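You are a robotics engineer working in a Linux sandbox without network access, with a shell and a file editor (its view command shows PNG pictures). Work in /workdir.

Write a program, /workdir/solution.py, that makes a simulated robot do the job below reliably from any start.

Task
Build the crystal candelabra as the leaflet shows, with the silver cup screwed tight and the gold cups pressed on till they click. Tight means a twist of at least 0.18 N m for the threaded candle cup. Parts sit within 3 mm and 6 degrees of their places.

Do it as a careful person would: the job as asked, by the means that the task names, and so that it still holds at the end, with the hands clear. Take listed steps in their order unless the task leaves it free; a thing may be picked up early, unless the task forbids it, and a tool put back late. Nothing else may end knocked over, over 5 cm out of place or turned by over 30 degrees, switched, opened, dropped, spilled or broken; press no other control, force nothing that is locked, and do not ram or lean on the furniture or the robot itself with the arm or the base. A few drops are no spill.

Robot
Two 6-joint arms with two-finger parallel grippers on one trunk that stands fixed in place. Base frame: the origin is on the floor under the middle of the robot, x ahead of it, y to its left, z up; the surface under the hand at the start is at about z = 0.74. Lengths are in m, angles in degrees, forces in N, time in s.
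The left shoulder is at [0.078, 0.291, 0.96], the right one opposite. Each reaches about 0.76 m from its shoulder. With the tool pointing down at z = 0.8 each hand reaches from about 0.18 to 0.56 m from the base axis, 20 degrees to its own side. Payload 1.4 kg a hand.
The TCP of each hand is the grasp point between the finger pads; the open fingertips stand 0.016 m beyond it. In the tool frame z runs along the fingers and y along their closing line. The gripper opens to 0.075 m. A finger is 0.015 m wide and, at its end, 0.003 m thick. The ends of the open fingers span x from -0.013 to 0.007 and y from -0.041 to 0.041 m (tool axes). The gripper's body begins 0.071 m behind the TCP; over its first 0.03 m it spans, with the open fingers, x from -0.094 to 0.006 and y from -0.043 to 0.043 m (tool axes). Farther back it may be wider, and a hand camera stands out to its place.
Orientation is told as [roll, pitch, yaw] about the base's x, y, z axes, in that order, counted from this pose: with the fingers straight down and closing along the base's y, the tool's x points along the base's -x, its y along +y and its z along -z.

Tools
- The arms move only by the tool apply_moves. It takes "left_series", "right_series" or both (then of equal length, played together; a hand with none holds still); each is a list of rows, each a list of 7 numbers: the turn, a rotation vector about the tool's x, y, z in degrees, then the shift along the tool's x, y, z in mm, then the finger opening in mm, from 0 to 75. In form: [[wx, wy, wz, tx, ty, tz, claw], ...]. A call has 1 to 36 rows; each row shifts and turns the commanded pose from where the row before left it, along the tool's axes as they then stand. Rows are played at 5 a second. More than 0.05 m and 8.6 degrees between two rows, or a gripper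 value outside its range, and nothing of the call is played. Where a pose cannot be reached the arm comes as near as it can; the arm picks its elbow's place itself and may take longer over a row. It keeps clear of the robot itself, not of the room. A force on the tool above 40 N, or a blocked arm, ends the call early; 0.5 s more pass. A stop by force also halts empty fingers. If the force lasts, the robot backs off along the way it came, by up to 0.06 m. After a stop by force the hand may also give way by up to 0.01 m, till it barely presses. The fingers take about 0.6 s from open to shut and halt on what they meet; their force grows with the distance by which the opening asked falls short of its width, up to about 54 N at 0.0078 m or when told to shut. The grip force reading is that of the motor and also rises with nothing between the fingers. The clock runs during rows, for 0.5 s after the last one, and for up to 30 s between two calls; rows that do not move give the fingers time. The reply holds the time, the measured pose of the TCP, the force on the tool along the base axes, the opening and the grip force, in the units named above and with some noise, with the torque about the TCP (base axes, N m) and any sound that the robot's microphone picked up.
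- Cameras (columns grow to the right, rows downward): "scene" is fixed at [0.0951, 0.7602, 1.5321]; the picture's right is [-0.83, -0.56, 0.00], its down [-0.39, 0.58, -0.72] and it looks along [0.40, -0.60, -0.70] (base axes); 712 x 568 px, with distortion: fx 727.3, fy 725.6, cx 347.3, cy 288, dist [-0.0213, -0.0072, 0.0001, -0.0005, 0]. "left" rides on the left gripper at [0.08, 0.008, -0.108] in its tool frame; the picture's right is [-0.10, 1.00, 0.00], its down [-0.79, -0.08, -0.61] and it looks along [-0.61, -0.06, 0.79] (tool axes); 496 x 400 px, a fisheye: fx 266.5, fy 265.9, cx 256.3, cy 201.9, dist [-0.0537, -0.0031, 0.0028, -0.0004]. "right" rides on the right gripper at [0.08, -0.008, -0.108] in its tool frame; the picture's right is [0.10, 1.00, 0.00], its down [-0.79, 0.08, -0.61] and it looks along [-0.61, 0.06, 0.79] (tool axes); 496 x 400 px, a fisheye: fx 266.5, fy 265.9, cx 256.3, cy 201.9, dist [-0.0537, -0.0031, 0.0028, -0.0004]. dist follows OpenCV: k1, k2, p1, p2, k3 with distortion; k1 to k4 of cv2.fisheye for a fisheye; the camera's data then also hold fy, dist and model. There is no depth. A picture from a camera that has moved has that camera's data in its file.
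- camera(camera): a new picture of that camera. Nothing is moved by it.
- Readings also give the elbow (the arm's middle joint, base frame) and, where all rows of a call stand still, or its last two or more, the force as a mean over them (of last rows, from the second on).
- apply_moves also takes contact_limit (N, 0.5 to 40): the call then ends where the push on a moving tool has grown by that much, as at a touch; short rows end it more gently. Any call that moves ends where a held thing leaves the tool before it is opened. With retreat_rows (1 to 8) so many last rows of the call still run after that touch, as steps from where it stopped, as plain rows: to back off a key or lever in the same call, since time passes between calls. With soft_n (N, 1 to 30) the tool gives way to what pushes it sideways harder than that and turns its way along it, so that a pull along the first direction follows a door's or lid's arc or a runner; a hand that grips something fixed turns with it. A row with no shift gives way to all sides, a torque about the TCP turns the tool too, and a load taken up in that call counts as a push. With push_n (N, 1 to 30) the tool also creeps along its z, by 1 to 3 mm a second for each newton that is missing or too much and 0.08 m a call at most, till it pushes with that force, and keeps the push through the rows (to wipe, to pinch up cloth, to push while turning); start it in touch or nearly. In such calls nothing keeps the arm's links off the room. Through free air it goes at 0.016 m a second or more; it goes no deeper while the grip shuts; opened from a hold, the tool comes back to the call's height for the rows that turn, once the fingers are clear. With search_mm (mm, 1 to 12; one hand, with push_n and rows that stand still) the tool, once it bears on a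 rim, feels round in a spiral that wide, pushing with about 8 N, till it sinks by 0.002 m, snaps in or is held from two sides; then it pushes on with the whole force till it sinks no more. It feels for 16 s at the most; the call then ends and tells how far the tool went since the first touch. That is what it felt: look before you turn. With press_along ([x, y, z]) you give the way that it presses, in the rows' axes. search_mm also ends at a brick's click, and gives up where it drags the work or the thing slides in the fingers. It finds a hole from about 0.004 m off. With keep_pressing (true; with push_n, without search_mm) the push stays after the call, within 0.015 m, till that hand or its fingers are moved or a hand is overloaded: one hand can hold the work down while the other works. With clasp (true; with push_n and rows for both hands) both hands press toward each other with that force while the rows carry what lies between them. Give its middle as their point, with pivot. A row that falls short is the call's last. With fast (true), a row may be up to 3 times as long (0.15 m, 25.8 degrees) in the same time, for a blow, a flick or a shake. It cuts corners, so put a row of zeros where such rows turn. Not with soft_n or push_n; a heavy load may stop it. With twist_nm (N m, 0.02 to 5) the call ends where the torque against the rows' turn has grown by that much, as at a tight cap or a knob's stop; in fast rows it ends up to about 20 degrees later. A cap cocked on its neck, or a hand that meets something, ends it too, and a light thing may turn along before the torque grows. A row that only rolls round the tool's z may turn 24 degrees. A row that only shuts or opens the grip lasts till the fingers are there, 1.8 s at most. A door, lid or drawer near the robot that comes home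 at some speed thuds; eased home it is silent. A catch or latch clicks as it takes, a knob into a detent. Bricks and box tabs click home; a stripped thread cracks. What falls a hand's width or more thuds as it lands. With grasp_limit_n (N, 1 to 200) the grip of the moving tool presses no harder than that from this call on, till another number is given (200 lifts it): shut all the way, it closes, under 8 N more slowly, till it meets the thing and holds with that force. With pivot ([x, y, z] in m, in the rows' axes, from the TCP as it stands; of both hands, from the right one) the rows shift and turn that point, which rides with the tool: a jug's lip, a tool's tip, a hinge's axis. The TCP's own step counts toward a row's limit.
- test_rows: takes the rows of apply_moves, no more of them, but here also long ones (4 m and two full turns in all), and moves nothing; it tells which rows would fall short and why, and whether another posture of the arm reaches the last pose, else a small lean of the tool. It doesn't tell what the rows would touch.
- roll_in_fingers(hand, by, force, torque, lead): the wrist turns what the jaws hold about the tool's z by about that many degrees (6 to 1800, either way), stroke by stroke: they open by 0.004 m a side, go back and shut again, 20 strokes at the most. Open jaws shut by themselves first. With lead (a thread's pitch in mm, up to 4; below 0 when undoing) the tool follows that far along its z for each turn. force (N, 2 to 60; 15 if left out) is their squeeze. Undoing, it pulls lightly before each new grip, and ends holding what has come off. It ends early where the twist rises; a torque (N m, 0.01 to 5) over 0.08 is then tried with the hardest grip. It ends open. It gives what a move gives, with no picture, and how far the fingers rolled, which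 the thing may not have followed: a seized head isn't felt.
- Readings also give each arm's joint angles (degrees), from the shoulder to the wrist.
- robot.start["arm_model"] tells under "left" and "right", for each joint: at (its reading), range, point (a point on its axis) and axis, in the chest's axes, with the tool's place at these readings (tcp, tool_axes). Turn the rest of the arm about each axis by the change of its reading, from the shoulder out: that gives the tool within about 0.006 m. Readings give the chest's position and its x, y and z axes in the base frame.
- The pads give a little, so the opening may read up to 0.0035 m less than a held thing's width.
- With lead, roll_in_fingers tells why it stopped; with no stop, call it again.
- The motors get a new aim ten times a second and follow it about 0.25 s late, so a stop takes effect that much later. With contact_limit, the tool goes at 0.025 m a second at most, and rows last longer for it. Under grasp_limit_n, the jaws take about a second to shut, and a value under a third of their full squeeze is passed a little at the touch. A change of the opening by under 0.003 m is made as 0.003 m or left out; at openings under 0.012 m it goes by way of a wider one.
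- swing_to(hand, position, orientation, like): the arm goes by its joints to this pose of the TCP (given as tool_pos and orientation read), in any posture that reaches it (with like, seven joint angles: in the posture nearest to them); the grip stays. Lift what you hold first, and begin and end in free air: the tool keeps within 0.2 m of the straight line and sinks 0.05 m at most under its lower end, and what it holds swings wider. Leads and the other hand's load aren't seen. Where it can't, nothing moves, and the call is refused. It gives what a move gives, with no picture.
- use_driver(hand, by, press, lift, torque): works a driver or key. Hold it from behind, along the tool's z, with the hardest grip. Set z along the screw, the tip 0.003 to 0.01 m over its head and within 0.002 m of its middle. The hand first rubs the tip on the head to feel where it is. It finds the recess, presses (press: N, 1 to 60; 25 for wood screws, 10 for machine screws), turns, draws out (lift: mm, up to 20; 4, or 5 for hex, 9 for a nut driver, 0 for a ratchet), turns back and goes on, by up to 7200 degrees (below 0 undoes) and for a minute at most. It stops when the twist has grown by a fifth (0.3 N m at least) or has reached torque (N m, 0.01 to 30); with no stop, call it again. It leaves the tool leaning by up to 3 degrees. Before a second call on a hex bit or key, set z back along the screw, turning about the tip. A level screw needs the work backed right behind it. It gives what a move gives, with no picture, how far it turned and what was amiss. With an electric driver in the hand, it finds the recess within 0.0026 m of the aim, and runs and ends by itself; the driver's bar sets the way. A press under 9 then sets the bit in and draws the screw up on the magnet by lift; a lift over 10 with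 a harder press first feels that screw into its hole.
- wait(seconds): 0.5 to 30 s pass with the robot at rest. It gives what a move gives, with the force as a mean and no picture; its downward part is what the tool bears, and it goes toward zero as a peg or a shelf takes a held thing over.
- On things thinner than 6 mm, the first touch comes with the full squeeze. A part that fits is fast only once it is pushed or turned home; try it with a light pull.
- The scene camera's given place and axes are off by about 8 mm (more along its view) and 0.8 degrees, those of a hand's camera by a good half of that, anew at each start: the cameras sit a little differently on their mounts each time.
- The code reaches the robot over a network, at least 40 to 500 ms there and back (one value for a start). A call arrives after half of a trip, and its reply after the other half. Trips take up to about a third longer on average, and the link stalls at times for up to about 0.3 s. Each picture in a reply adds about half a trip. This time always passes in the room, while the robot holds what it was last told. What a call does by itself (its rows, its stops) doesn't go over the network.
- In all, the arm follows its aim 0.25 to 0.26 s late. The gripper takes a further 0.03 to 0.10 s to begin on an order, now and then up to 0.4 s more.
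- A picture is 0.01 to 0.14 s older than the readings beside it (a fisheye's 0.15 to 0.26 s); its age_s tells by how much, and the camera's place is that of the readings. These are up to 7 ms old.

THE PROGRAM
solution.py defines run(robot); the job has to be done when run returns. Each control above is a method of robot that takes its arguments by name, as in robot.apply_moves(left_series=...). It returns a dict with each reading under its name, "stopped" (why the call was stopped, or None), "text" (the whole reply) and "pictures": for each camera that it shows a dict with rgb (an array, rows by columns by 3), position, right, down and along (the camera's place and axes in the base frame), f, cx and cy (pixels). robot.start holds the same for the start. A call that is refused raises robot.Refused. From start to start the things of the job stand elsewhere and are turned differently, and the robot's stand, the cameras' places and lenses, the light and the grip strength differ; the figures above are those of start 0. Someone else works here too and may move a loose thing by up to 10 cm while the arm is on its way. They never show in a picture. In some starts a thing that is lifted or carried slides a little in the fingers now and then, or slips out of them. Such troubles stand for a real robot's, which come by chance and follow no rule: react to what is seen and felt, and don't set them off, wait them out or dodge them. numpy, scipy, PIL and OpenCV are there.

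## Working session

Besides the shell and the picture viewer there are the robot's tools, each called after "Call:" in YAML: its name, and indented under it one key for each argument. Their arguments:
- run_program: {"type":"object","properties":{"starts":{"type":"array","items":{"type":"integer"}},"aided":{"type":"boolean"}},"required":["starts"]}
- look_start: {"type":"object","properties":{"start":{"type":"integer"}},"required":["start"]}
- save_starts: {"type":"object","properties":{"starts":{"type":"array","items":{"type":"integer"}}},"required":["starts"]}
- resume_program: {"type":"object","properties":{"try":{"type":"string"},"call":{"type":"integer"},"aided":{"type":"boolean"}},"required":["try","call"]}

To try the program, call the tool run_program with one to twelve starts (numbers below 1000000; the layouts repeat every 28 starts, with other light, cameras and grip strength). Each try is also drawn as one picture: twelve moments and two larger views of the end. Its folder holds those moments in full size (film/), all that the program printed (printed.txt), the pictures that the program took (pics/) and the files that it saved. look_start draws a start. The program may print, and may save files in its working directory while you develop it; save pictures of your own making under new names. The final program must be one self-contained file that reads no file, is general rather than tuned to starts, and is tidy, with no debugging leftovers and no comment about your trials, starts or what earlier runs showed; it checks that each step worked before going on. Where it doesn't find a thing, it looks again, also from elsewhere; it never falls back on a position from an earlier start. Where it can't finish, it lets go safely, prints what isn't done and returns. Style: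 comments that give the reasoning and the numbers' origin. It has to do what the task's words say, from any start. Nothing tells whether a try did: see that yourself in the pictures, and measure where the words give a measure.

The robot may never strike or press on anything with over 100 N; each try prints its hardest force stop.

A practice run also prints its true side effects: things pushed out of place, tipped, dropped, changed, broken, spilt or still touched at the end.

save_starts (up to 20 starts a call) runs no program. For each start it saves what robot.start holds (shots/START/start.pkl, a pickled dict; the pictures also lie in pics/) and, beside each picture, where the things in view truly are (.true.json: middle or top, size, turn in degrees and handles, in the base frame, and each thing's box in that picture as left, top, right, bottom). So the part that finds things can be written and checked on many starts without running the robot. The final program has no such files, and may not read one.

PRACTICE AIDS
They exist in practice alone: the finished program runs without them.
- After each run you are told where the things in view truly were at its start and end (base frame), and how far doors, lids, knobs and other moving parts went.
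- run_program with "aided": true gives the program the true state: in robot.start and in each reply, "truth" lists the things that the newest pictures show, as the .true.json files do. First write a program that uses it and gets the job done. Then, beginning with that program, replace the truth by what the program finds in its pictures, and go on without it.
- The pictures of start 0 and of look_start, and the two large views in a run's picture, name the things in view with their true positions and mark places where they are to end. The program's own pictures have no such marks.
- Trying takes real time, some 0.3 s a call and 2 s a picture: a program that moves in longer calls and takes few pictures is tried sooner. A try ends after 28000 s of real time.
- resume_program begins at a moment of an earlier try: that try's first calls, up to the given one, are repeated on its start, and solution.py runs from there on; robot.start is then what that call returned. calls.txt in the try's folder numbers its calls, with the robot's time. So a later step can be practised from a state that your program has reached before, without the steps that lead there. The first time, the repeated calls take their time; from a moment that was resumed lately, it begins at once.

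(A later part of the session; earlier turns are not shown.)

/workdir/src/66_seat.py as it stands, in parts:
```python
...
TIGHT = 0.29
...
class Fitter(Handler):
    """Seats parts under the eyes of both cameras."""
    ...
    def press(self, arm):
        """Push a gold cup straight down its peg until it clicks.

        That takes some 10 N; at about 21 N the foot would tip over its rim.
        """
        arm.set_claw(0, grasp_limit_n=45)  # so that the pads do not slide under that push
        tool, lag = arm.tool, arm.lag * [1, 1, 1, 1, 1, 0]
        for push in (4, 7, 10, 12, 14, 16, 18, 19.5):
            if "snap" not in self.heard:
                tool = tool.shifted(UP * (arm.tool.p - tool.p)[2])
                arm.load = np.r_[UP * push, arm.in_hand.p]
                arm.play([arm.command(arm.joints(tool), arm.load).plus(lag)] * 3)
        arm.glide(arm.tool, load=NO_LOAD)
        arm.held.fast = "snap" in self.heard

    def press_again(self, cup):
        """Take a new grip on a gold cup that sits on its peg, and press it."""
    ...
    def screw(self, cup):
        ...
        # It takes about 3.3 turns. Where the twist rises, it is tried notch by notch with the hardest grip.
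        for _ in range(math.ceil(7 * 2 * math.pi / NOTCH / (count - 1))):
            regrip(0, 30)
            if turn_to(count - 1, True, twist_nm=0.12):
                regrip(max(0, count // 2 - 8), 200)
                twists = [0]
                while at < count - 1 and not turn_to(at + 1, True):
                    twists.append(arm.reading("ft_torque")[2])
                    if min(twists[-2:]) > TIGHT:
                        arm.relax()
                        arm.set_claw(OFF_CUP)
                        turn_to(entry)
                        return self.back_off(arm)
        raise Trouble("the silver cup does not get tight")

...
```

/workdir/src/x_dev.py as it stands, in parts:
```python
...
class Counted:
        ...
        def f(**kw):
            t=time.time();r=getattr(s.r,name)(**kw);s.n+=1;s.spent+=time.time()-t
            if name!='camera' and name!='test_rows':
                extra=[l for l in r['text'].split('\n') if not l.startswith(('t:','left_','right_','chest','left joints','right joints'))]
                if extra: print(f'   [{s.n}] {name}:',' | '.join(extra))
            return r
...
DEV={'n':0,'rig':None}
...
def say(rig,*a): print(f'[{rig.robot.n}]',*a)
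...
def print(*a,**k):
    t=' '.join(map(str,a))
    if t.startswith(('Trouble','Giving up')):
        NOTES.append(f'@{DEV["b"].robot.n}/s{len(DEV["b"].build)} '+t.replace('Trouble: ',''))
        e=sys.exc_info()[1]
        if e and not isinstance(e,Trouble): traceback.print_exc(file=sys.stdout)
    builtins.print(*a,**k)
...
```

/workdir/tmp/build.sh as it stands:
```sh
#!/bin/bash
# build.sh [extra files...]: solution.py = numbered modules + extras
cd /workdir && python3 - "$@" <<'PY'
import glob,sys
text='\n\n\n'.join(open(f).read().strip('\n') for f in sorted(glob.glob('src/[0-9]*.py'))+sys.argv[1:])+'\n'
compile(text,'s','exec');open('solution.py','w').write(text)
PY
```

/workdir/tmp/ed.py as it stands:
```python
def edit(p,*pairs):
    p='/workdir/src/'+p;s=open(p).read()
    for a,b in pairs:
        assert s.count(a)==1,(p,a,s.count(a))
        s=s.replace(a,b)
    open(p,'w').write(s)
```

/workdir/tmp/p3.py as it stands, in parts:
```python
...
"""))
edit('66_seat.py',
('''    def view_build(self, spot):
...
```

View /workdir/tmp/a.png

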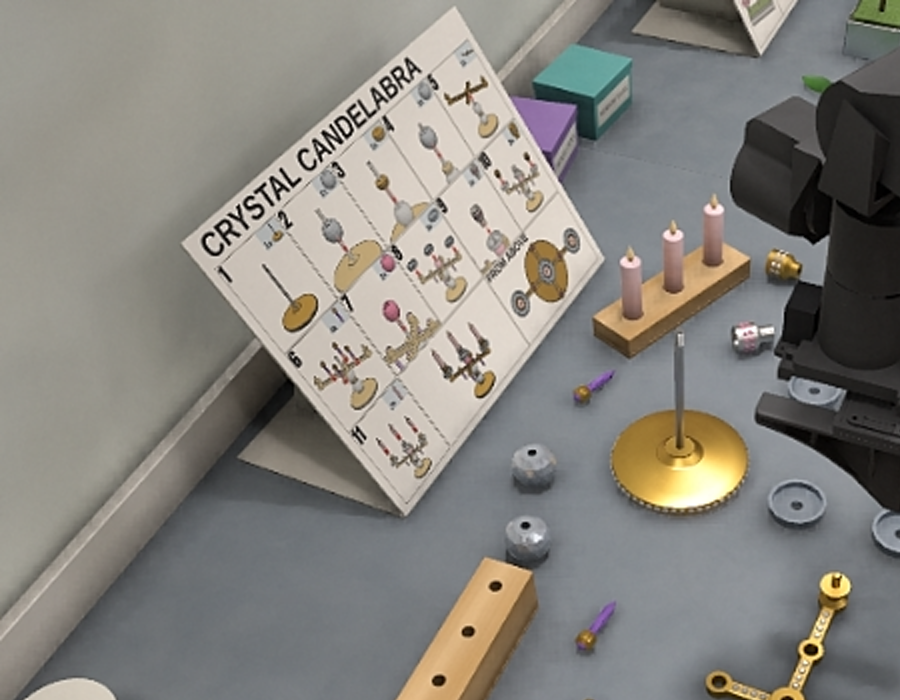

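```bash
cd /workdir/tmp; export OMP_NUM_THREADS=1 OPENBLAS_NUM_THREADS=1; cat > t17.py <<'EOF'
import cv2,numpy as np
sift=cv2.SIFT_create(contrastThreshold=0.02)
def load(s): return cv2.resize(cv2.imread(f'/workdir/shots/{s}/pics/000_scene.png'),None,fx=2,fy=2,interpolation=cv2.INTER_CUBIC)
ref=load(16);C=np.float32([[182,243],[456,7],[604,260],[405,515]]);W,H=360,260
H0=cv2.getPerspectiveTransform(C,np.float32([[0,0],[W,0],[W,H],[0,H]]))
m=np.zeros(ref.shape[:2],'u1');cv2.fillConvexPoly(m,C.astype(int),255)
k0,d0=sift.detectAndCompute(ref,m);ims=[];R=cv2.warpPerspective(ref,H0,(W,H))
for s in range(28):
    im=load(s);k,d=sift.detectAndCompute(im,None)
    M=[a for a,b in cv2.BFMatcher().knnMatch(d0,d,k=2) if a.distance<.8*b.distance]
    Hm,ok=cv2.findHomography(np.float32([k[a.trainIdx].pt for a in M]),np.float32([k0[a.queryIdx].pt for a in M]),cv2.RANSAC,2)
    o=cv2.warpPerspective(im,H0@Hm,(W,H));f=lambda x:cv2.GaussianBlur(cv2.cvtColor(x,cv2.COLOR_BGR2GRAY).astype('f'),(0,0),1.5)[8:-8,8:-8].ravel()
    print(s,ok.sum(),round(np.corrcoef(f(o),f(R))[0,1],2),end=' | ')
    cv2.putText(o,str(s),(3,250),0,.6,(0,0,255),2);ims.append(cv2.resize(o,None,fx=.8,fy=.8,interpolation=cv2.INTER_AREA))
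ims+=[0*ims[0]]*2
cv2.imwrite('a.png',np.concatenate([np.concatenate(ims[i:i+5],1) for i in range(0,30,5)]))
EOF
rm -f a.png; python3 t17.py
```

```text
0 562 0.98 | 1 122 0.96 | 2 468 0.98 | 3 161 0.97 | 4 82 0.97 | 5 209 0.97 | 6 41 0.95 | 7 146 0.98 | 8 361 0.75 | 9 175 0.95 | 10 201 0.92 | 11 124 0.12 | 12 439 0.91 | 13 596 0.98 | 14 525 0.99 | 15 429 0.99 | 16 2241 1.0 | 17 385 0.99 | 18 539 0.98 | 19 203 0.98 | 20 241 0.97 | 21 164 0.96 | 22 640 0.98 | 23 197 0.97 | 24 160 0.96 | 25 133 0.95 | 26 252 0.98 | 27 427 0.93 | 
```

View /workdir/tmp/a.png

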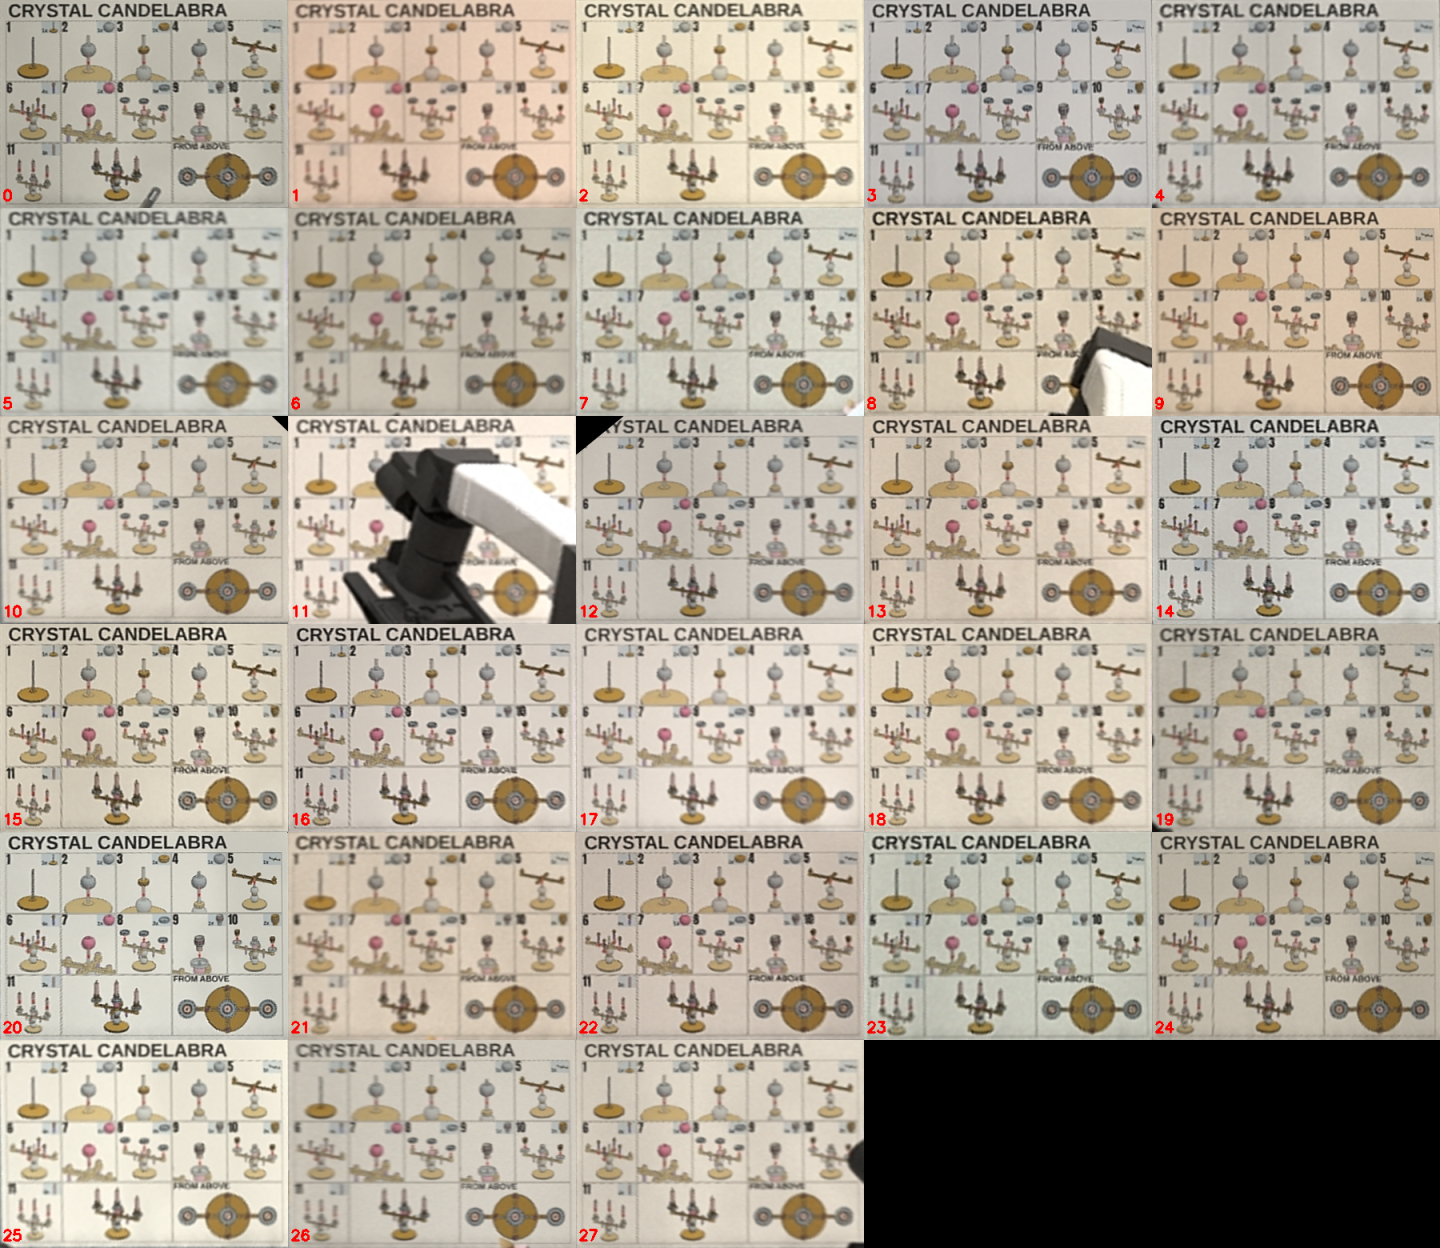

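```bash
cd /workdir/tmp; python3 - <<'EOF'
from ed import edit
edit('66_seat.py',('''        arm.held.fast = "snap" in self.heard
''','''        arm.held.fast = "snap" in self.heard
        print("The gold cup has clicked." if arm.held.fast else "The gold cup has not clicked yet.")
'''),('''                    if min(twists[-2:]) > TIGHT:
''','''                    if min(twists[-2:]) > TIGHT:
                        print(f"The twist on the silver cup reads {twists[-1]:.2f} N m.")
'''))
EOF
cat > x_inj.py <<'EOF'
_press=Fitter.press
def _p(s,arm):
    DEV['k']=DEV.get('k',0)+1
    if DEV['k']%2: say(s,'SKIPPED PRESS');return
    say(s,'PRESS AGAIN',arm.hand);_press(s,arm)
Fitter.press=_p
EOF
cd ..; grep "checkpoint 14" runs/060_start73/printed.txt; echo /workdir/runs/060_start73/ck_14.pkl > tmp/CK; tmp/build.sh src/x_dev.py tmp/x_inj.py
```

```text
== checkpoint 14 at call 713 t=1218.2
```

Call:
resume_program:
  try: "060_start73"
  call: 713

```text
start 73: the program ran to its end; ended at 1627 s after 253 calls; force stops 0; side effects: none; picture: runs/061_start73/film.png
truly, at the start (base frame, m): candelabra foot middle [0.523, 0.004, 0.825], turned -80.0 degrees; large crystal ball middle [0.458, 0.463, 0.757], turned 89.0 degrees; spacer ring middle [0.532, -0.159, 0.747], turned 110.0 degrees; large crystal ball middle [0.366, -0.074, 0.757], turned 19.0 degrees; cross arm middle [0.386, 0.279, 0.761], turned 92.0 degrees; small crystal ball middle [0.653, 0.079, 0.755], turned -164.0 degrees; drip dish middle [0.417, -0.235, 0.746], turned 25.0 degrees; drip dish middle [0.314, -0.181, 0.746], turned 130.0 degrees; drip dish middle [0.494, -0.362, 0.746], turned -51.0 degrees; taper candle middle [0.595, -0.213, 0.798], turned -90.0 degrees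; taper candle middle [0.594, -0.275, 0.798], turned -90.0 degrees; taper candle middle [0.594, -0.337, 0.798], turned -90.0 degrees; crystal drop middle [0.456, 0.267, 0.746], turned 97.0 degrees; crystal drop middle [0.521, 0.207, 0.746], turned -81.0 degrees; crystal drop middle [0.565, 0.479, 0.746], turned 50.0 degrees; crystal drop middle [0.426, -0.115, 0.746], turned 29.0 degrees
truly, at the end (base frame, m): candelabra foot middle [0.318, 0.064, 0.825], turned -47.0 degrees; large crystal ball middle [0.318, 0.064, 0.783], turned 31.0 degrees; spacer ring middle [0.318, 0.064, 0.807], turned 139.0 degrees; large crystal ball middle [0.317, 0.064, 0.831], turned 30.0 degrees; cross arm middle [0.318, 0.064, 0.869], turned 90.0 degrees; small crystal ball middle [0.318, 0.064, 0.879], turned -176.0 degrees; drip dish middle [0.317, 0.183, 0.882], turned 74.0 degrees; drip dish middle [0.318, 0.064, 0.9], turned 148.0 degrees; drip dish middle [0.318, -0.056, 0.882], turned -3.0 degrees; taper candle middle [0.317, -0.057, 0.947], turned -59.0 degrees; taper candle middle [0.318, 0.065, 0.971], turned -40.0 degrees; taper candle middle [0.317, 0.183, 0.947], turned -30.0 degrees; crystal drop middle [0.318, 0.124, 0.841], turned 123.0 degrees; crystal drop middle [0.318, 0.004, 0.841], turned 135.0 degrees; crystal drop middle [0.257, 0.064, 0.841], turned -17.0 degrees; crystal drop middle [0.377, 0.064, 0.841], turned 119.0 degrees
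; gold cup s=0.43 n=427 d=[0.22 0.1  0.46] r=[0. 0. 0.]
[962] locate candle 0.55 [ 0.09 -0.35 -1.41] 0.4
   fit@[956, 957] foot s=0.43 n=2326 d=[ 0.24  0.29 -0.16] r=[0. 0. 0.]; cross arm s=0.44 n=3719 d=[-0.   -0.31 -0.49] r=[0.31 0.   0.05]
   fit@[956, 957] candle s=0.63 n=198 d=[-0.58  0.23 -0.9 ] r=[-0.19 -0.43  0.  ]; gold cup s=0.47 n=233 d=[ 0.12 -0.03  0.18] r=[0. 0. 0.]
[962] locate candle 0.63 [-0.3   0.1  -1.08] 0.4
The candelabra is built.
.                                                                                                                                                                                                                                                                                                                                                                                                                                                                                                                                                                                                                                                                                                                                                                                                                                                                                                                                                                                                                                                                                                                                                                                                                                                                                                                                                                                                                                                                                                                                                                                                                                                                                                                                                                                                                                                                                                                                                                                                                      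                                                          
END steps 19 calls 966 t 1626.6 cpu 39
```

```bash
cd /workdir; grep -n "SKIPPED\|PRESS AGAIN\|clicked\|snap\|Trouble\|locate gold" runs/061_start73/printed.txt | cut -c1-160; : > tmp/CK; tmp/build.sh; wc -l solution.py; grep -n "open(\|pickle\|import os\|truth\|DEV" solution.py; grep -n "print(" solution.py; md5sum solution.py; cp solution.py old/final_candidate_1.py; ls runs | sed 's/.*start//' | sort -n | uniq | tr '\n' ' '
```

```text
32:[756] SKIPPED PRESS
37:[761] locate gold cup 0.59 [0.19 0.49 1.56] 0.4
40:[771] PRESS AGAIN left
41:   [779] apply_moves: heard: snap
42:The gold cup has clicked.
79:[825] SKIPPED PRESS
84:[830] locate gold cup 0.5 [ 0.11 -0.3   1.3 ] 0.5
87:[840] PRESS AGAIN left
88:   [846] apply_moves: heard: snap
89:The gold cup has clicked.
2954 solution.py
1037:    def footprint(self, body):
2612:        print("The gold cup has clicked." if arm.held.fast else "The gold cup has not clicked yet.")
2676:                        print(f"The twist on the silver cup reads {twists[-1]:.2f} N m.")
2891:                print(f"Trouble: {trouble}.")
2894:                print(f"Trouble: {trouble}.")
2949:            print(f"Giving up: {trouble}.")
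2952:        print("Not done:", ", ".join(f"{count} x {name}" for name, count in undone.items()))
2954:        print("The candelabra is built.")
f60b3b8a884f409e982cb9d1295fd22f  solution.py
0 1 2 3 4 5 6 7 8 9 10 11 12 13 14 15 16 17 18 19 20 21 22 23 24 25 26 27 28 29 30 31 32 33 34 35 36 37 38 39 40 41 42 43 44 45 46 47 48 49 50 51 52 53 54 55 56 57 58 59 60 61 62 63 64 65 66 67 68 69 70 71 72 73 75 96 
```

Call:
run_program:
  starts: [1000,1001,1002,1003,1004,1005,1006]

```text
start 1000: the program ran to its end; ended at 1397 s after 952 calls; force stops 0; side effects: none; picture: runs/062_start1000/film.png
truly, at the start (base frame, m): candelabra foot middle [0.459, -0.054, 0.825], turned -90.0 degrees; large crystal ball middle [0.439, 0.404, 0.757], turned 76.0 degrees; spacer ring middle [0.56, 0.112, 0.747], turned 57.0 degrees; large crystal ball middle [0.48, 0.098, 0.757], turned -29.0 degrees; cross arm middle [0.307, 0.277, 0.761], turned -82.0 degrees; small crystal ball middle [0.445, 0.331, 0.755], turned -60.0 degrees; drip dish middle [0.525, -0.178, 0.746], turned 93.0 degrees; drip dish middle [0.272, -0.018, 0.746], turned 101.0 degrees; drip dish middle [0.565, -0.381, 0.746], turned -1.0 degrees; taper candle middle [0.453, -0.323, 0.798], turned -95.0 degrees; taper candle middle [0.448, -0.385, 0.798], turned -95.0 degrees; taper candle middle [0.443, -0.446, 0.798], turned -95.0 degrees; crystal drop middle [0.447, 0.185, 0.746], turned 22.0 degrees; crystal drop middle [0.492, 0.223, 0.746], turned 0.0 degrees; crystal drop middle [0.596, -0.027, 0.746], turned 147.0 degrees; crystal drop middle [0.597, -0.093, 0.746], turned -55.0 degrees
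truly, at the end (base frame, m): candelabra foot middle [0.366, 0.059, 0.825], turned -57.0 degrees; large crystal ball middle [0.366, 0.058, 0.783], turned 21.0 degrees; spacer ring middle [0.365, 0.059, 0.807], turned 50.0 degrees; large crystal ball middle [0.367, 0.059, 0.831], turned -48.0 degrees; cross arm middle [0.365, 0.059, 0.869], turned -88.0 degrees; small crystal ball middle [0.366, 0.058, 0.879], turned -101.0 degrees; drip dish middle [0.366, 0.058, 0.9], turned 123.0 degrees; drip dish middle [0.36, 0.178, 0.882], turned 74.0 degrees; drip dish middle [0.37, -0.061, 0.882], turned 89.0 degrees; taper candle middle [0.366, 0.059, 0.971], turned -40.0 degrees; taper candle middle [0.361, 0.178, 0.947], turned -29.0 degrees; taper candle middle [0.37, -0.061, 0.947], turned -40.0 degrees; crystal drop middle [0.425, 0.062, 0.841], turned 25.0 degrees; crystal drop middle [0.368, 0.0, 0.841], turned -143.0 degrees; crystal drop middle [0.305, 0.057, 0.841], turned -135.0 degrees; crystal drop middle [0.362, 0.119, 0.841], turned 66.0 degrees
The twist on the silver cup reads 0.48 N m.
The gold cup has clicked.
The gold cup has clicked.
The candelabra is built.

start 1001: the program ran to its end; ended at 1656 s after 1044 calls; force stops 0; side effects: none; picture: runs/062_start1001/film.png
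truly, at the start (base frame, m): candelabra foot middle [0.431, -0.042, 0.825], turned 172.0 degrees; large crystal ball middle [0.421, 0.154, 0.757], turned -105.0 degrees; spacer ring middle [0.344, 0.079, 0.747], turned 10.0 degrees; large crystal ball middle [0.531, 0.452, 0.757], turned 29.0 degrees; cross arm middle [0.292, 0.246, 0.761], turned -91.0 degrees; small crystal ball middle [0.63, 0.216, 0.755], turned 106.0 degrees; drip dish middle [0.424, -0.406, 0.746], turned -89.0 degrees; drip dish middle [0.229, 0.049, 0.746], turned 74.0 degrees; drip dish middle [0.237, -0.094, 0.746], turned 96.0 degrees; taper candle middle [0.583, -0.204, 0.798], turned -114.0 degrees; taper candle middle [0.558, -0.261, 0.798], turned -114.0 degrees; taper candle middle [0.533, -0.317, 0.798], turned -114.0 degrees; crystal drop middle [0.709, 0.329, 0.746], turned 79.0 degrees; crystal drop middle [0.424, 0.266, 0.746], turned -50.0 degrees; crystal drop middle [0.579, 0.029, 0.746], turned -78.0 degrees; crystal drop middle [0.454, 0.345, 0.746], turned 165.0 degrees
truly, at the end (base frame, m): candelabra foot middle [0.392, -0.105, 0.825], turned 166.0 degrees; large crystal ball middle [0.392, -0.105, 0.831], turned -133.0 degrees; spacer ring middle [0.391, -0.104, 0.807], turned -9.0 degrees; large crystal ball middle [0.392, -0.104, 0.783], turned -41.0 degrees; cross arm middle [0.392, -0.105, 0.869], turned -90.0 degrees; small crystal ball middle [0.392, -0.105, 0.879], turned 65.0 degrees; drip dish middle [0.392, -0.105, 0.9], turned -50.0 degrees; drip dish middle [0.392, -0.226, 0.882], turned -15.0 degrees; drip dish middle [0.391, 0.014, 0.882], turned 167.0 degrees; taper candle middle [0.393, -0.225, 0.947], turned -130.0 degrees; taper candle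 middle [0.392, 0.015, 0.947], turned -81.0 degrees; taper candle middle [0.393, -0.105, 0.971], turned -81.0 degrees; crystal drop middle [0.332, -0.106, 0.841], turned 14.0 degrees; crystal drop middle [0.451, -0.105, 0.841], turned 39.0 degrees; crystal drop middle [0.392, -0.165, 0.841], turned 89.0 degrees; crystal drop middle [0.391, -0.045, 0.841], turned 176.0 degrees
Trouble: the cross arm slipped out of the left hand.
The twist on the silver cup reads 0.44 N m.
The gold cup has clicked.
The gold cup has clicked.
The candelabra is built.

start 1002: the program ran to its end; ended at 1872 s after 1108 calls; force stops 0; side effects: none; picture: runs/062_start1002/film.png
truly, at the start (base frame, m): candelabra foot middle [0.509, 0.005, 0.825], turned -1.0 degrees; large crystal ball middle [0.744, 0.321, 0.757], turned 138.0 degrees; spacer ring middle [0.606, -0.081, 0.747], turned -91.0 degrees; large crystal ball middle [0.488, 0.481, 0.757], turned -171.0 degrees; cross arm middle [0.366, 0.268, 0.761], turned -82.0 degrees; small crystal ball middle [0.498, 0.17, 0.755], turned 175.0 degrees; drip dish middle [0.293, 0.028, 0.746], turned -95.0 degrees; drip dish middle [0.328, -0.393, 0.746], turned 78.0 degrees; drip dish middle [0.369, -0.195, 0.746], turned 96.0 degrees; taper candle middle [0.534, -0.276, 0.798], turned -79.0 degrees; taper candle middle [0.546, -0.337, 0.798], turned -79.0 degrees; taper candle middle [0.558, -0.397, 0.798], turned -79.0 degrees; crystal drop middle [0.665, 0.301, 0.746], turned 1.0 degrees; crystal drop middle [0.573, 0.456, 0.746], turned 92.0 degrees; crystal drop middle [0.395, -0.002, 0.746], turned 41.0 degrees; crystal drop middle [0.68, 0.197, 0.746], turned 20.0 degrees
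truly, at the end (base frame, m): candelabra foot middle [0.322, 0.001, 0.825], turned 23.0 degrees; large crystal ball middle [0.322, 0.001, 0.831], turned 110.0 degrees; spacer ring middle [0.323, 0.002, 0.807], turned -60.0 degrees; large crystal ball middle [0.323, 0.001, 0.783], turned 133.0 degrees; cross arm middle [0.322, 0.002, 0.869], turned -102.0 degrees; small crystal ball middle [0.322, 0.002, 0.879], turned 118.0 degrees; drip dish middle [0.322, 0.001, 0.9], turned -124.0 degrees; drip dish middle [0.346, 0.119, 0.882], turned 154.0 degrees; drip dish middle [0.297, -0.116, 0.882], turned 95.0 degrees; taper candle middle [0.322, 0.001, 0.971], turned -39.0 degrees; taper candle middle [0.346, 0.119, 0.947], turned -30.0 degrees; taper candle middle [0.298, -0.116, 0.947], turned -28.0 degrees; crystal drop middle [0.262, 0.014, 0.841], turned 125.0 degrees; crystal drop middle [0.334, 0.061, 0.841], turned -66.0 degrees; crystal drop middle [0.379, -0.01, 0.841], turned -15.0 degrees; crystal drop middle [0.31, -0.058, 0.841], turned 25.0 degrees
Trouble: the large ball is no longer where it was.
The twist on the silver cup reads 0.36 N m.
The gold cup has clicked.
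The gold cup has clicked.
The candelabra is built.

start 1003: the program ran to its end; ended at 1653 s after 1022 calls; force stops 0; side effects: none; picture: runs/062_start1003/film.png
truly, at the start (base frame, m): candelabra foot middle [0.466, -0.021, 0.825], turned -80.0 degrees; large crystal ball middle [0.586, 0.516, 0.757], turned -139.0 degrees; spacer ring middle [0.245, 0.082, 0.747], turned -13.0 degrees; large crystal ball middle [0.509, 0.136, 0.757], turned 125.0 degrees; cross arm middle [0.313, 0.347, 0.761], turned 84.0 degrees; small crystal ball middle [0.444, 0.276, 0.755], turned -107.0 degrees; drip dish middle [0.326, -0.144, 0.746], turned 32.0 degrees; drip dish middle [0.341, -0.302, 0.746], turned -6.0 degrees; drip dish middle [0.295, -0.4, 0.746], turned 156.0 degrees; taper candle middle [0.515, -0.178, 0.798], turned -90.0 degrees; taper candle middle [0.515, -0.24, 0.798], turned -90.0 degrees; taper candle middle [0.515, -0.302, 0.798], turned -90.0 degrees; crystal drop middle [0.643, 0.396, 0.746], turned 88.0 degrees; crystal drop middle [0.663, 0.335, 0.746], turned 135.0 degrees; crystal drop middle [0.671, 0.268, 0.746], turned 45.0 degrees; crystal drop middle [0.339, 0.049, 0.746], turned 50.0 degrees
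truly, at the end (base frame, m): candelabra foot middle [0.312, -0.008, 0.825], turned -53.0 degrees; large crystal ball middle [0.313, -0.007, 0.831], turned 151.0 degrees; spacer ring middle [0.312, -0.008, 0.807], turned -33.0 degrees; large crystal ball middle [0.312, -0.008, 0.783], turned 93.0 degrees; cross arm middle [0.312, -0.007, 0.869], turned 90.0 degrees; small crystal ball middle [0.313, -0.007, 0.879], turned -157.0 degrees; drip dish middle [0.312, -0.127, 0.882], turned 70.0 degrees; drip dish middle [0.312, -0.009, 0.9], turned 42.0 degrees; drip dish middle [0.312, 0.113, 0.882], turned -94.0 degrees; taper candle middle [0.311, -0.128, 0.947], turned -69.0 degrees; taper candle middle [0.312, 0.112, 0.947], turned -30.0 degrees; taper candle middle [0.312, -0.008, 0.971], turned -40.0 degrees; crystal drop middle [0.312, 0.053, 0.841], turned -78.0 degrees; crystal drop middle [0.252, -0.007, 0.841], turned -25.0 degrees; crystal drop middle [0.312, -0.066, 0.841], turned 44.0 degrees; crystal drop middle [0.373, -0.007, 0.841], turned -164.0 degrees
The twist on the silver cup reads 0.49 N m.
The gold cup has clicked.
The gold cup has clicked.
The candelabra is built.

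start 1004: the program ran to its end; ended at 1493 s after 1027 calls; force stops 0; side effects: none; picture: runs/062_start1004/film.png
truly, at the start (base frame, m): candelabra foot middle [0.559, -0.079, 0.825], turned 44.0 degrees; large crystal ball middle [0.379, 0.374, 0.757], turned -125.0 degrees; spacer ring middle [0.404, -0.124, 0.747], turned 24.0 degrees; large crystal ball middle [0.589, 0.063, 0.757], turned -1.0 degrees; cross arm middle [0.356, 0.157, 0.761], turned -88.0 degrees; small crystal ball middle [0.479, 0.195, 0.755], turned -160.0 degrees; drip dish middle [0.328, -0.219, 0.746], turned -124.0 degrees; drip dish middle [0.541, -0.222, 0.746], turned -3.0 degrees; drip dish middle [0.308, -0.4, 0.746], turned 41.0 degrees; taper candle middle [0.465, -0.322, 0.798], turned -115.0 degrees; taper candle middle [0.439, -0.378, 0.798], turned -115.0 degrees; taper candle middle [0.413, -0.434, 0.798], turned -115.0 degrees; crystal drop middle [0.487, 0.262, 0.746], turned 95.0 degrees; crystal drop middle [0.518, 0.345, 0.746], turned -96.0 degrees; crystal drop middle [0.496, 0.117, 0.746], turned -146.0 degrees; crystal drop middle [0.637, 0.101, 0.746], turned 173.0 degrees
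truly, at the end (base frame, m): candelabra foot middle [0.305, -0.131, 0.825], turned 48.0 degrees; large crystal ball middle [0.305, -0.131, 0.783], turned 153.0 degrees; spacer ring middle [0.305, -0.131, 0.807], turned 23.0 degrees; large crystal ball middle [0.305, -0.13, 0.831], turned -72.0 degrees; cross arm middle [0.305, -0.131, 0.869], turned -91.0 degrees; small crystal ball middle [0.306, -0.131, 0.879], turned 154.0 degrees; drip dish middle [0.307, -0.01, 0.882], turned -59.0 degrees; drip dish middle [0.304, -0.131, 0.9], turned 13.0 degrees; drip dish middle [0.303, -0.251, 0.882], turned 87.0 degrees; taper candle middle [0.303, -0.251, 0.947], turned -100.0 degrees; taper candle middle [0.307, -0.011, 0.947], turned -51.0 degrees; taper candle middle [0.305, -0.13, 0.971], turned -59.0 degrees; crystal drop middle [0.303, -0.192, 0.841], turned -56.0 degrees; crystal drop middle [0.365, -0.133, 0.841], turned -27.0 degrees; crystal drop middle [0.306, -0.071, 0.841], turned 122.0 degrees; crystal drop middle [0.244, -0.13, 0.841], turned -59.0 degrees
Trouble: the silver cup slipped out of the right hand.
The twist on the silver cup reads 0.53 N m.
The gold cup has clicked.
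The gold cup has clicked.
The candelabra is built.

start 1005: the program ran to its end; ended at 1497 s after 993 calls; force stops 0; side effects: none; picture: runs/062_start1005/film.png
truly, at the start (base frame, m): candelabra foot middle [0.521, -0.138, 0.825], turned 70.0 degrees; large crystal ball middle [0.518, -0.001, 0.757], turned -113.0 degrees; spacer ring middle [0.485, 0.137, 0.747], turned 64.0 degrees; large crystal ball middle [0.403, 0.075, 0.757], turned 70.0 degrees; cross arm middle [0.397, 0.318, 0.761], turned -96.0 degrees; small crystal ball middle [0.626, 0.218, 0.755], turned 146.0 degrees; drip dish middle [0.37, -0.266, 0.746], turned 121.0 degrees; drip dish middle [0.271, -0.022, 0.746], turned -71.0 degrees; drip dish middle [0.362, -0.507, 0.746], turned 121.0 degrees; taper candle middle [0.592, -0.309, 0.798], turned -111.0 degrees; taper candle middle [0.57, -0.367, 0.798], turned -111.0 degrees; taper candle middle [0.547, -0.424, 0.798], turned -111.0 degrees; crystal drop middle [0.549, 0.315, 0.746], turned 93.0 degrees; crystal drop middle [0.576, 0.39, 0.746], turned -122.0 degrees; crystal drop middle [0.728, 0.228, 0.746], turned 179.0 degrees; crystal drop middle [0.395, -0.134, 0.746], turned -154.0 degrees
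truly, at the end (base frame, m): candelabra foot middle [0.379, 0.087, 0.825], turned 100.0 degrees; large crystal ball middle [0.379, 0.087, 0.783], turned -94.0 degrees; spacer ring middle [0.379, 0.087, 0.807], turned 53.0 degrees; large crystal ball middle [0.379, 0.087, 0.831], turned 67.0 degrees; cross arm middle [0.379, 0.087, 0.869], turned -90.0 degrees; small crystal ball middle [0.38, 0.087, 0.879], turned 113.0 degrees; drip dish middle [0.379, 0.087, 0.9], turned 158.0 degrees; drip dish middle [0.379, 0.207, 0.882], turned -23.0 degrees; drip dish middle [0.38, -0.033, 0.882], turned -170.0 degrees; taper candle middle [0.379, -0.033, 0.947], turned -70.0 degrees; taper candle middle [0.378, 0.207, 0.947], turned -39.0 degrees; taper candle middle [0.38, 0.087, 0.971], turned -41.0 degrees; crystal drop middle [0.32, 0.087, 0.841], turned 0.0 degrees; crystal drop middle [0.378, 0.147, 0.841], turned -127.0 degrees; crystal drop middle [0.38, 0.027, 0.841], turned 174.0 degrees; crystal drop middle [0.44, 0.088, 0.841], turned -157.0 degrees
Trouble: the drop slipped out of the left hand.
The twist on the silver cup reads 0.44 N m.
The gold cup has clicked.
The gold cup has clicked.
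The candelabra is built.

start 1006: the program ran to its end; ended at 1801 s after 1053 calls; force stops 0; side effects: none; picture: runs/062_start1006/film.png
truly, at the start (base frame, m): candelabra foot middle [0.414, -0.031, 0.825], turned -137.0 degrees; large crystal ball middle [0.529, 0.428, 0.757], turned -95.0 degrees; spacer ring middle [0.212, 0.12, 0.747], turned -17.0 degrees; large crystal ball middle [0.57, 0.024, 0.757], turned -26.0 degrees; cross arm middle [0.325, 0.225, 0.761], turned -90.0 degrees; small crystal ball middle [0.434, 0.305, 0.755], turned -94.0 degrees; drip dish middle [0.293, -0.418, 0.746], turned -70.0 degrees; drip dish middle [0.357, -0.215, 0.746], turned -92.0 degrees; drip dish middle [0.268, -0.102, 0.746], turned 15.0 degrees; taper candle middle [0.53, -0.273, 0.798], turned -57.0 degrees; taper candle middle [0.563, -0.325, 0.798], turned -57.0 degrees; taper candle middle [0.597, -0.377, 0.798], turned -57.0 degrees; crystal drop middle [0.678, 0.392, 0.746], turned -130.0 degrees; crystal drop middle [0.506, 0.096, 0.746], turned -132.0 degrees; crystal drop middle [0.438, 0.15, 0.746], turned -38.0 degrees; crystal drop middle [0.593, 0.312, 0.746], turned -164.0 degrees
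truly, at the end (base frame, m): candelabra foot middle [0.307, -0.013, 0.825], turned -118.0 degrees; large crystal ball middle [0.307, -0.014, 0.831], turned -145.0 degrees; spacer ring middle [0.307, -0.013, 0.807], turned -128.0 degrees; large crystal ball middle [0.307, -0.013, 0.783], turned -11.0 degrees; cross arm middle [0.307, -0.013, 0.869], turned -95.0 degrees; small crystal ball middle [0.307, -0.013, 0.879], turned -145.0 degrees; drip dish middle [0.298, -0.133, 0.882], turned 10.0 degrees; drip dish middle [0.317, 0.107, 0.882], turned -52.0 degrees; drip dish middle [0.307, -0.013, 0.9], turned 18.0 degrees; taper candle middle [0.307, -0.013, 0.971], turned -9.0 degrees; taper candle middle [0.317, 0.107, 0.947], turned 10.0 degrees; taper candle middle [0.298, -0.133, 0.947], turned -21.0 degrees; crystal drop middle [0.304, -0.073, 0.841], turned 95.0 degrees; crystal drop middle [0.312, 0.046, 0.841], turned -30.0 degrees; crystal drop middle [0.368, -0.017, 0.841], turned 2.0 degrees; crystal drop middle [0.247, -0.007, 0.841], turned 32.0 degrees
Trouble: the large ball is no longer where it was.
The twist on the silver cup reads 0.45 N m.
The gold cup has clicked.
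The gold cup has clicked.
The candelabra is built.
```

```bash
cd /workdir; ls runs/062_start1000/pics | tail -4; cat > tmp/ends.py <<'EOF'
import sys,glob,cv2,numpy as np
ims=[]
for d in sorted(glob.glob(f'/workdir/runs/{sys.argv[1]}_start*')):
    for hand in ('left','right'):
        f=sorted(glob.glob(d+f'/pics/*_{hand}.png'),key=lambda f:int(f.split('/')[-1].split('_')[0]))[-1]
        im=cv2.imread(f)[:300,48:448][::-1,::-1].copy();cv2.putText(im,d.split('start')[-1]+hand[0],(4,18),0,.6,(0,255,255),2);ims.append(im)
ims+=[0*ims[0]]*(-len(ims)%4)
cv2.imwrite('/workdir/tmp/a.png',np.concatenate([np.concatenate(ims[i:i+4],1) for i in range(0,len(ims),4)]))
EOF
rm -f tmp/a.png; python3 tmp/ends.py 062
```

```text
996_right.json
996_right.png
997_left.json
997_left.png
```

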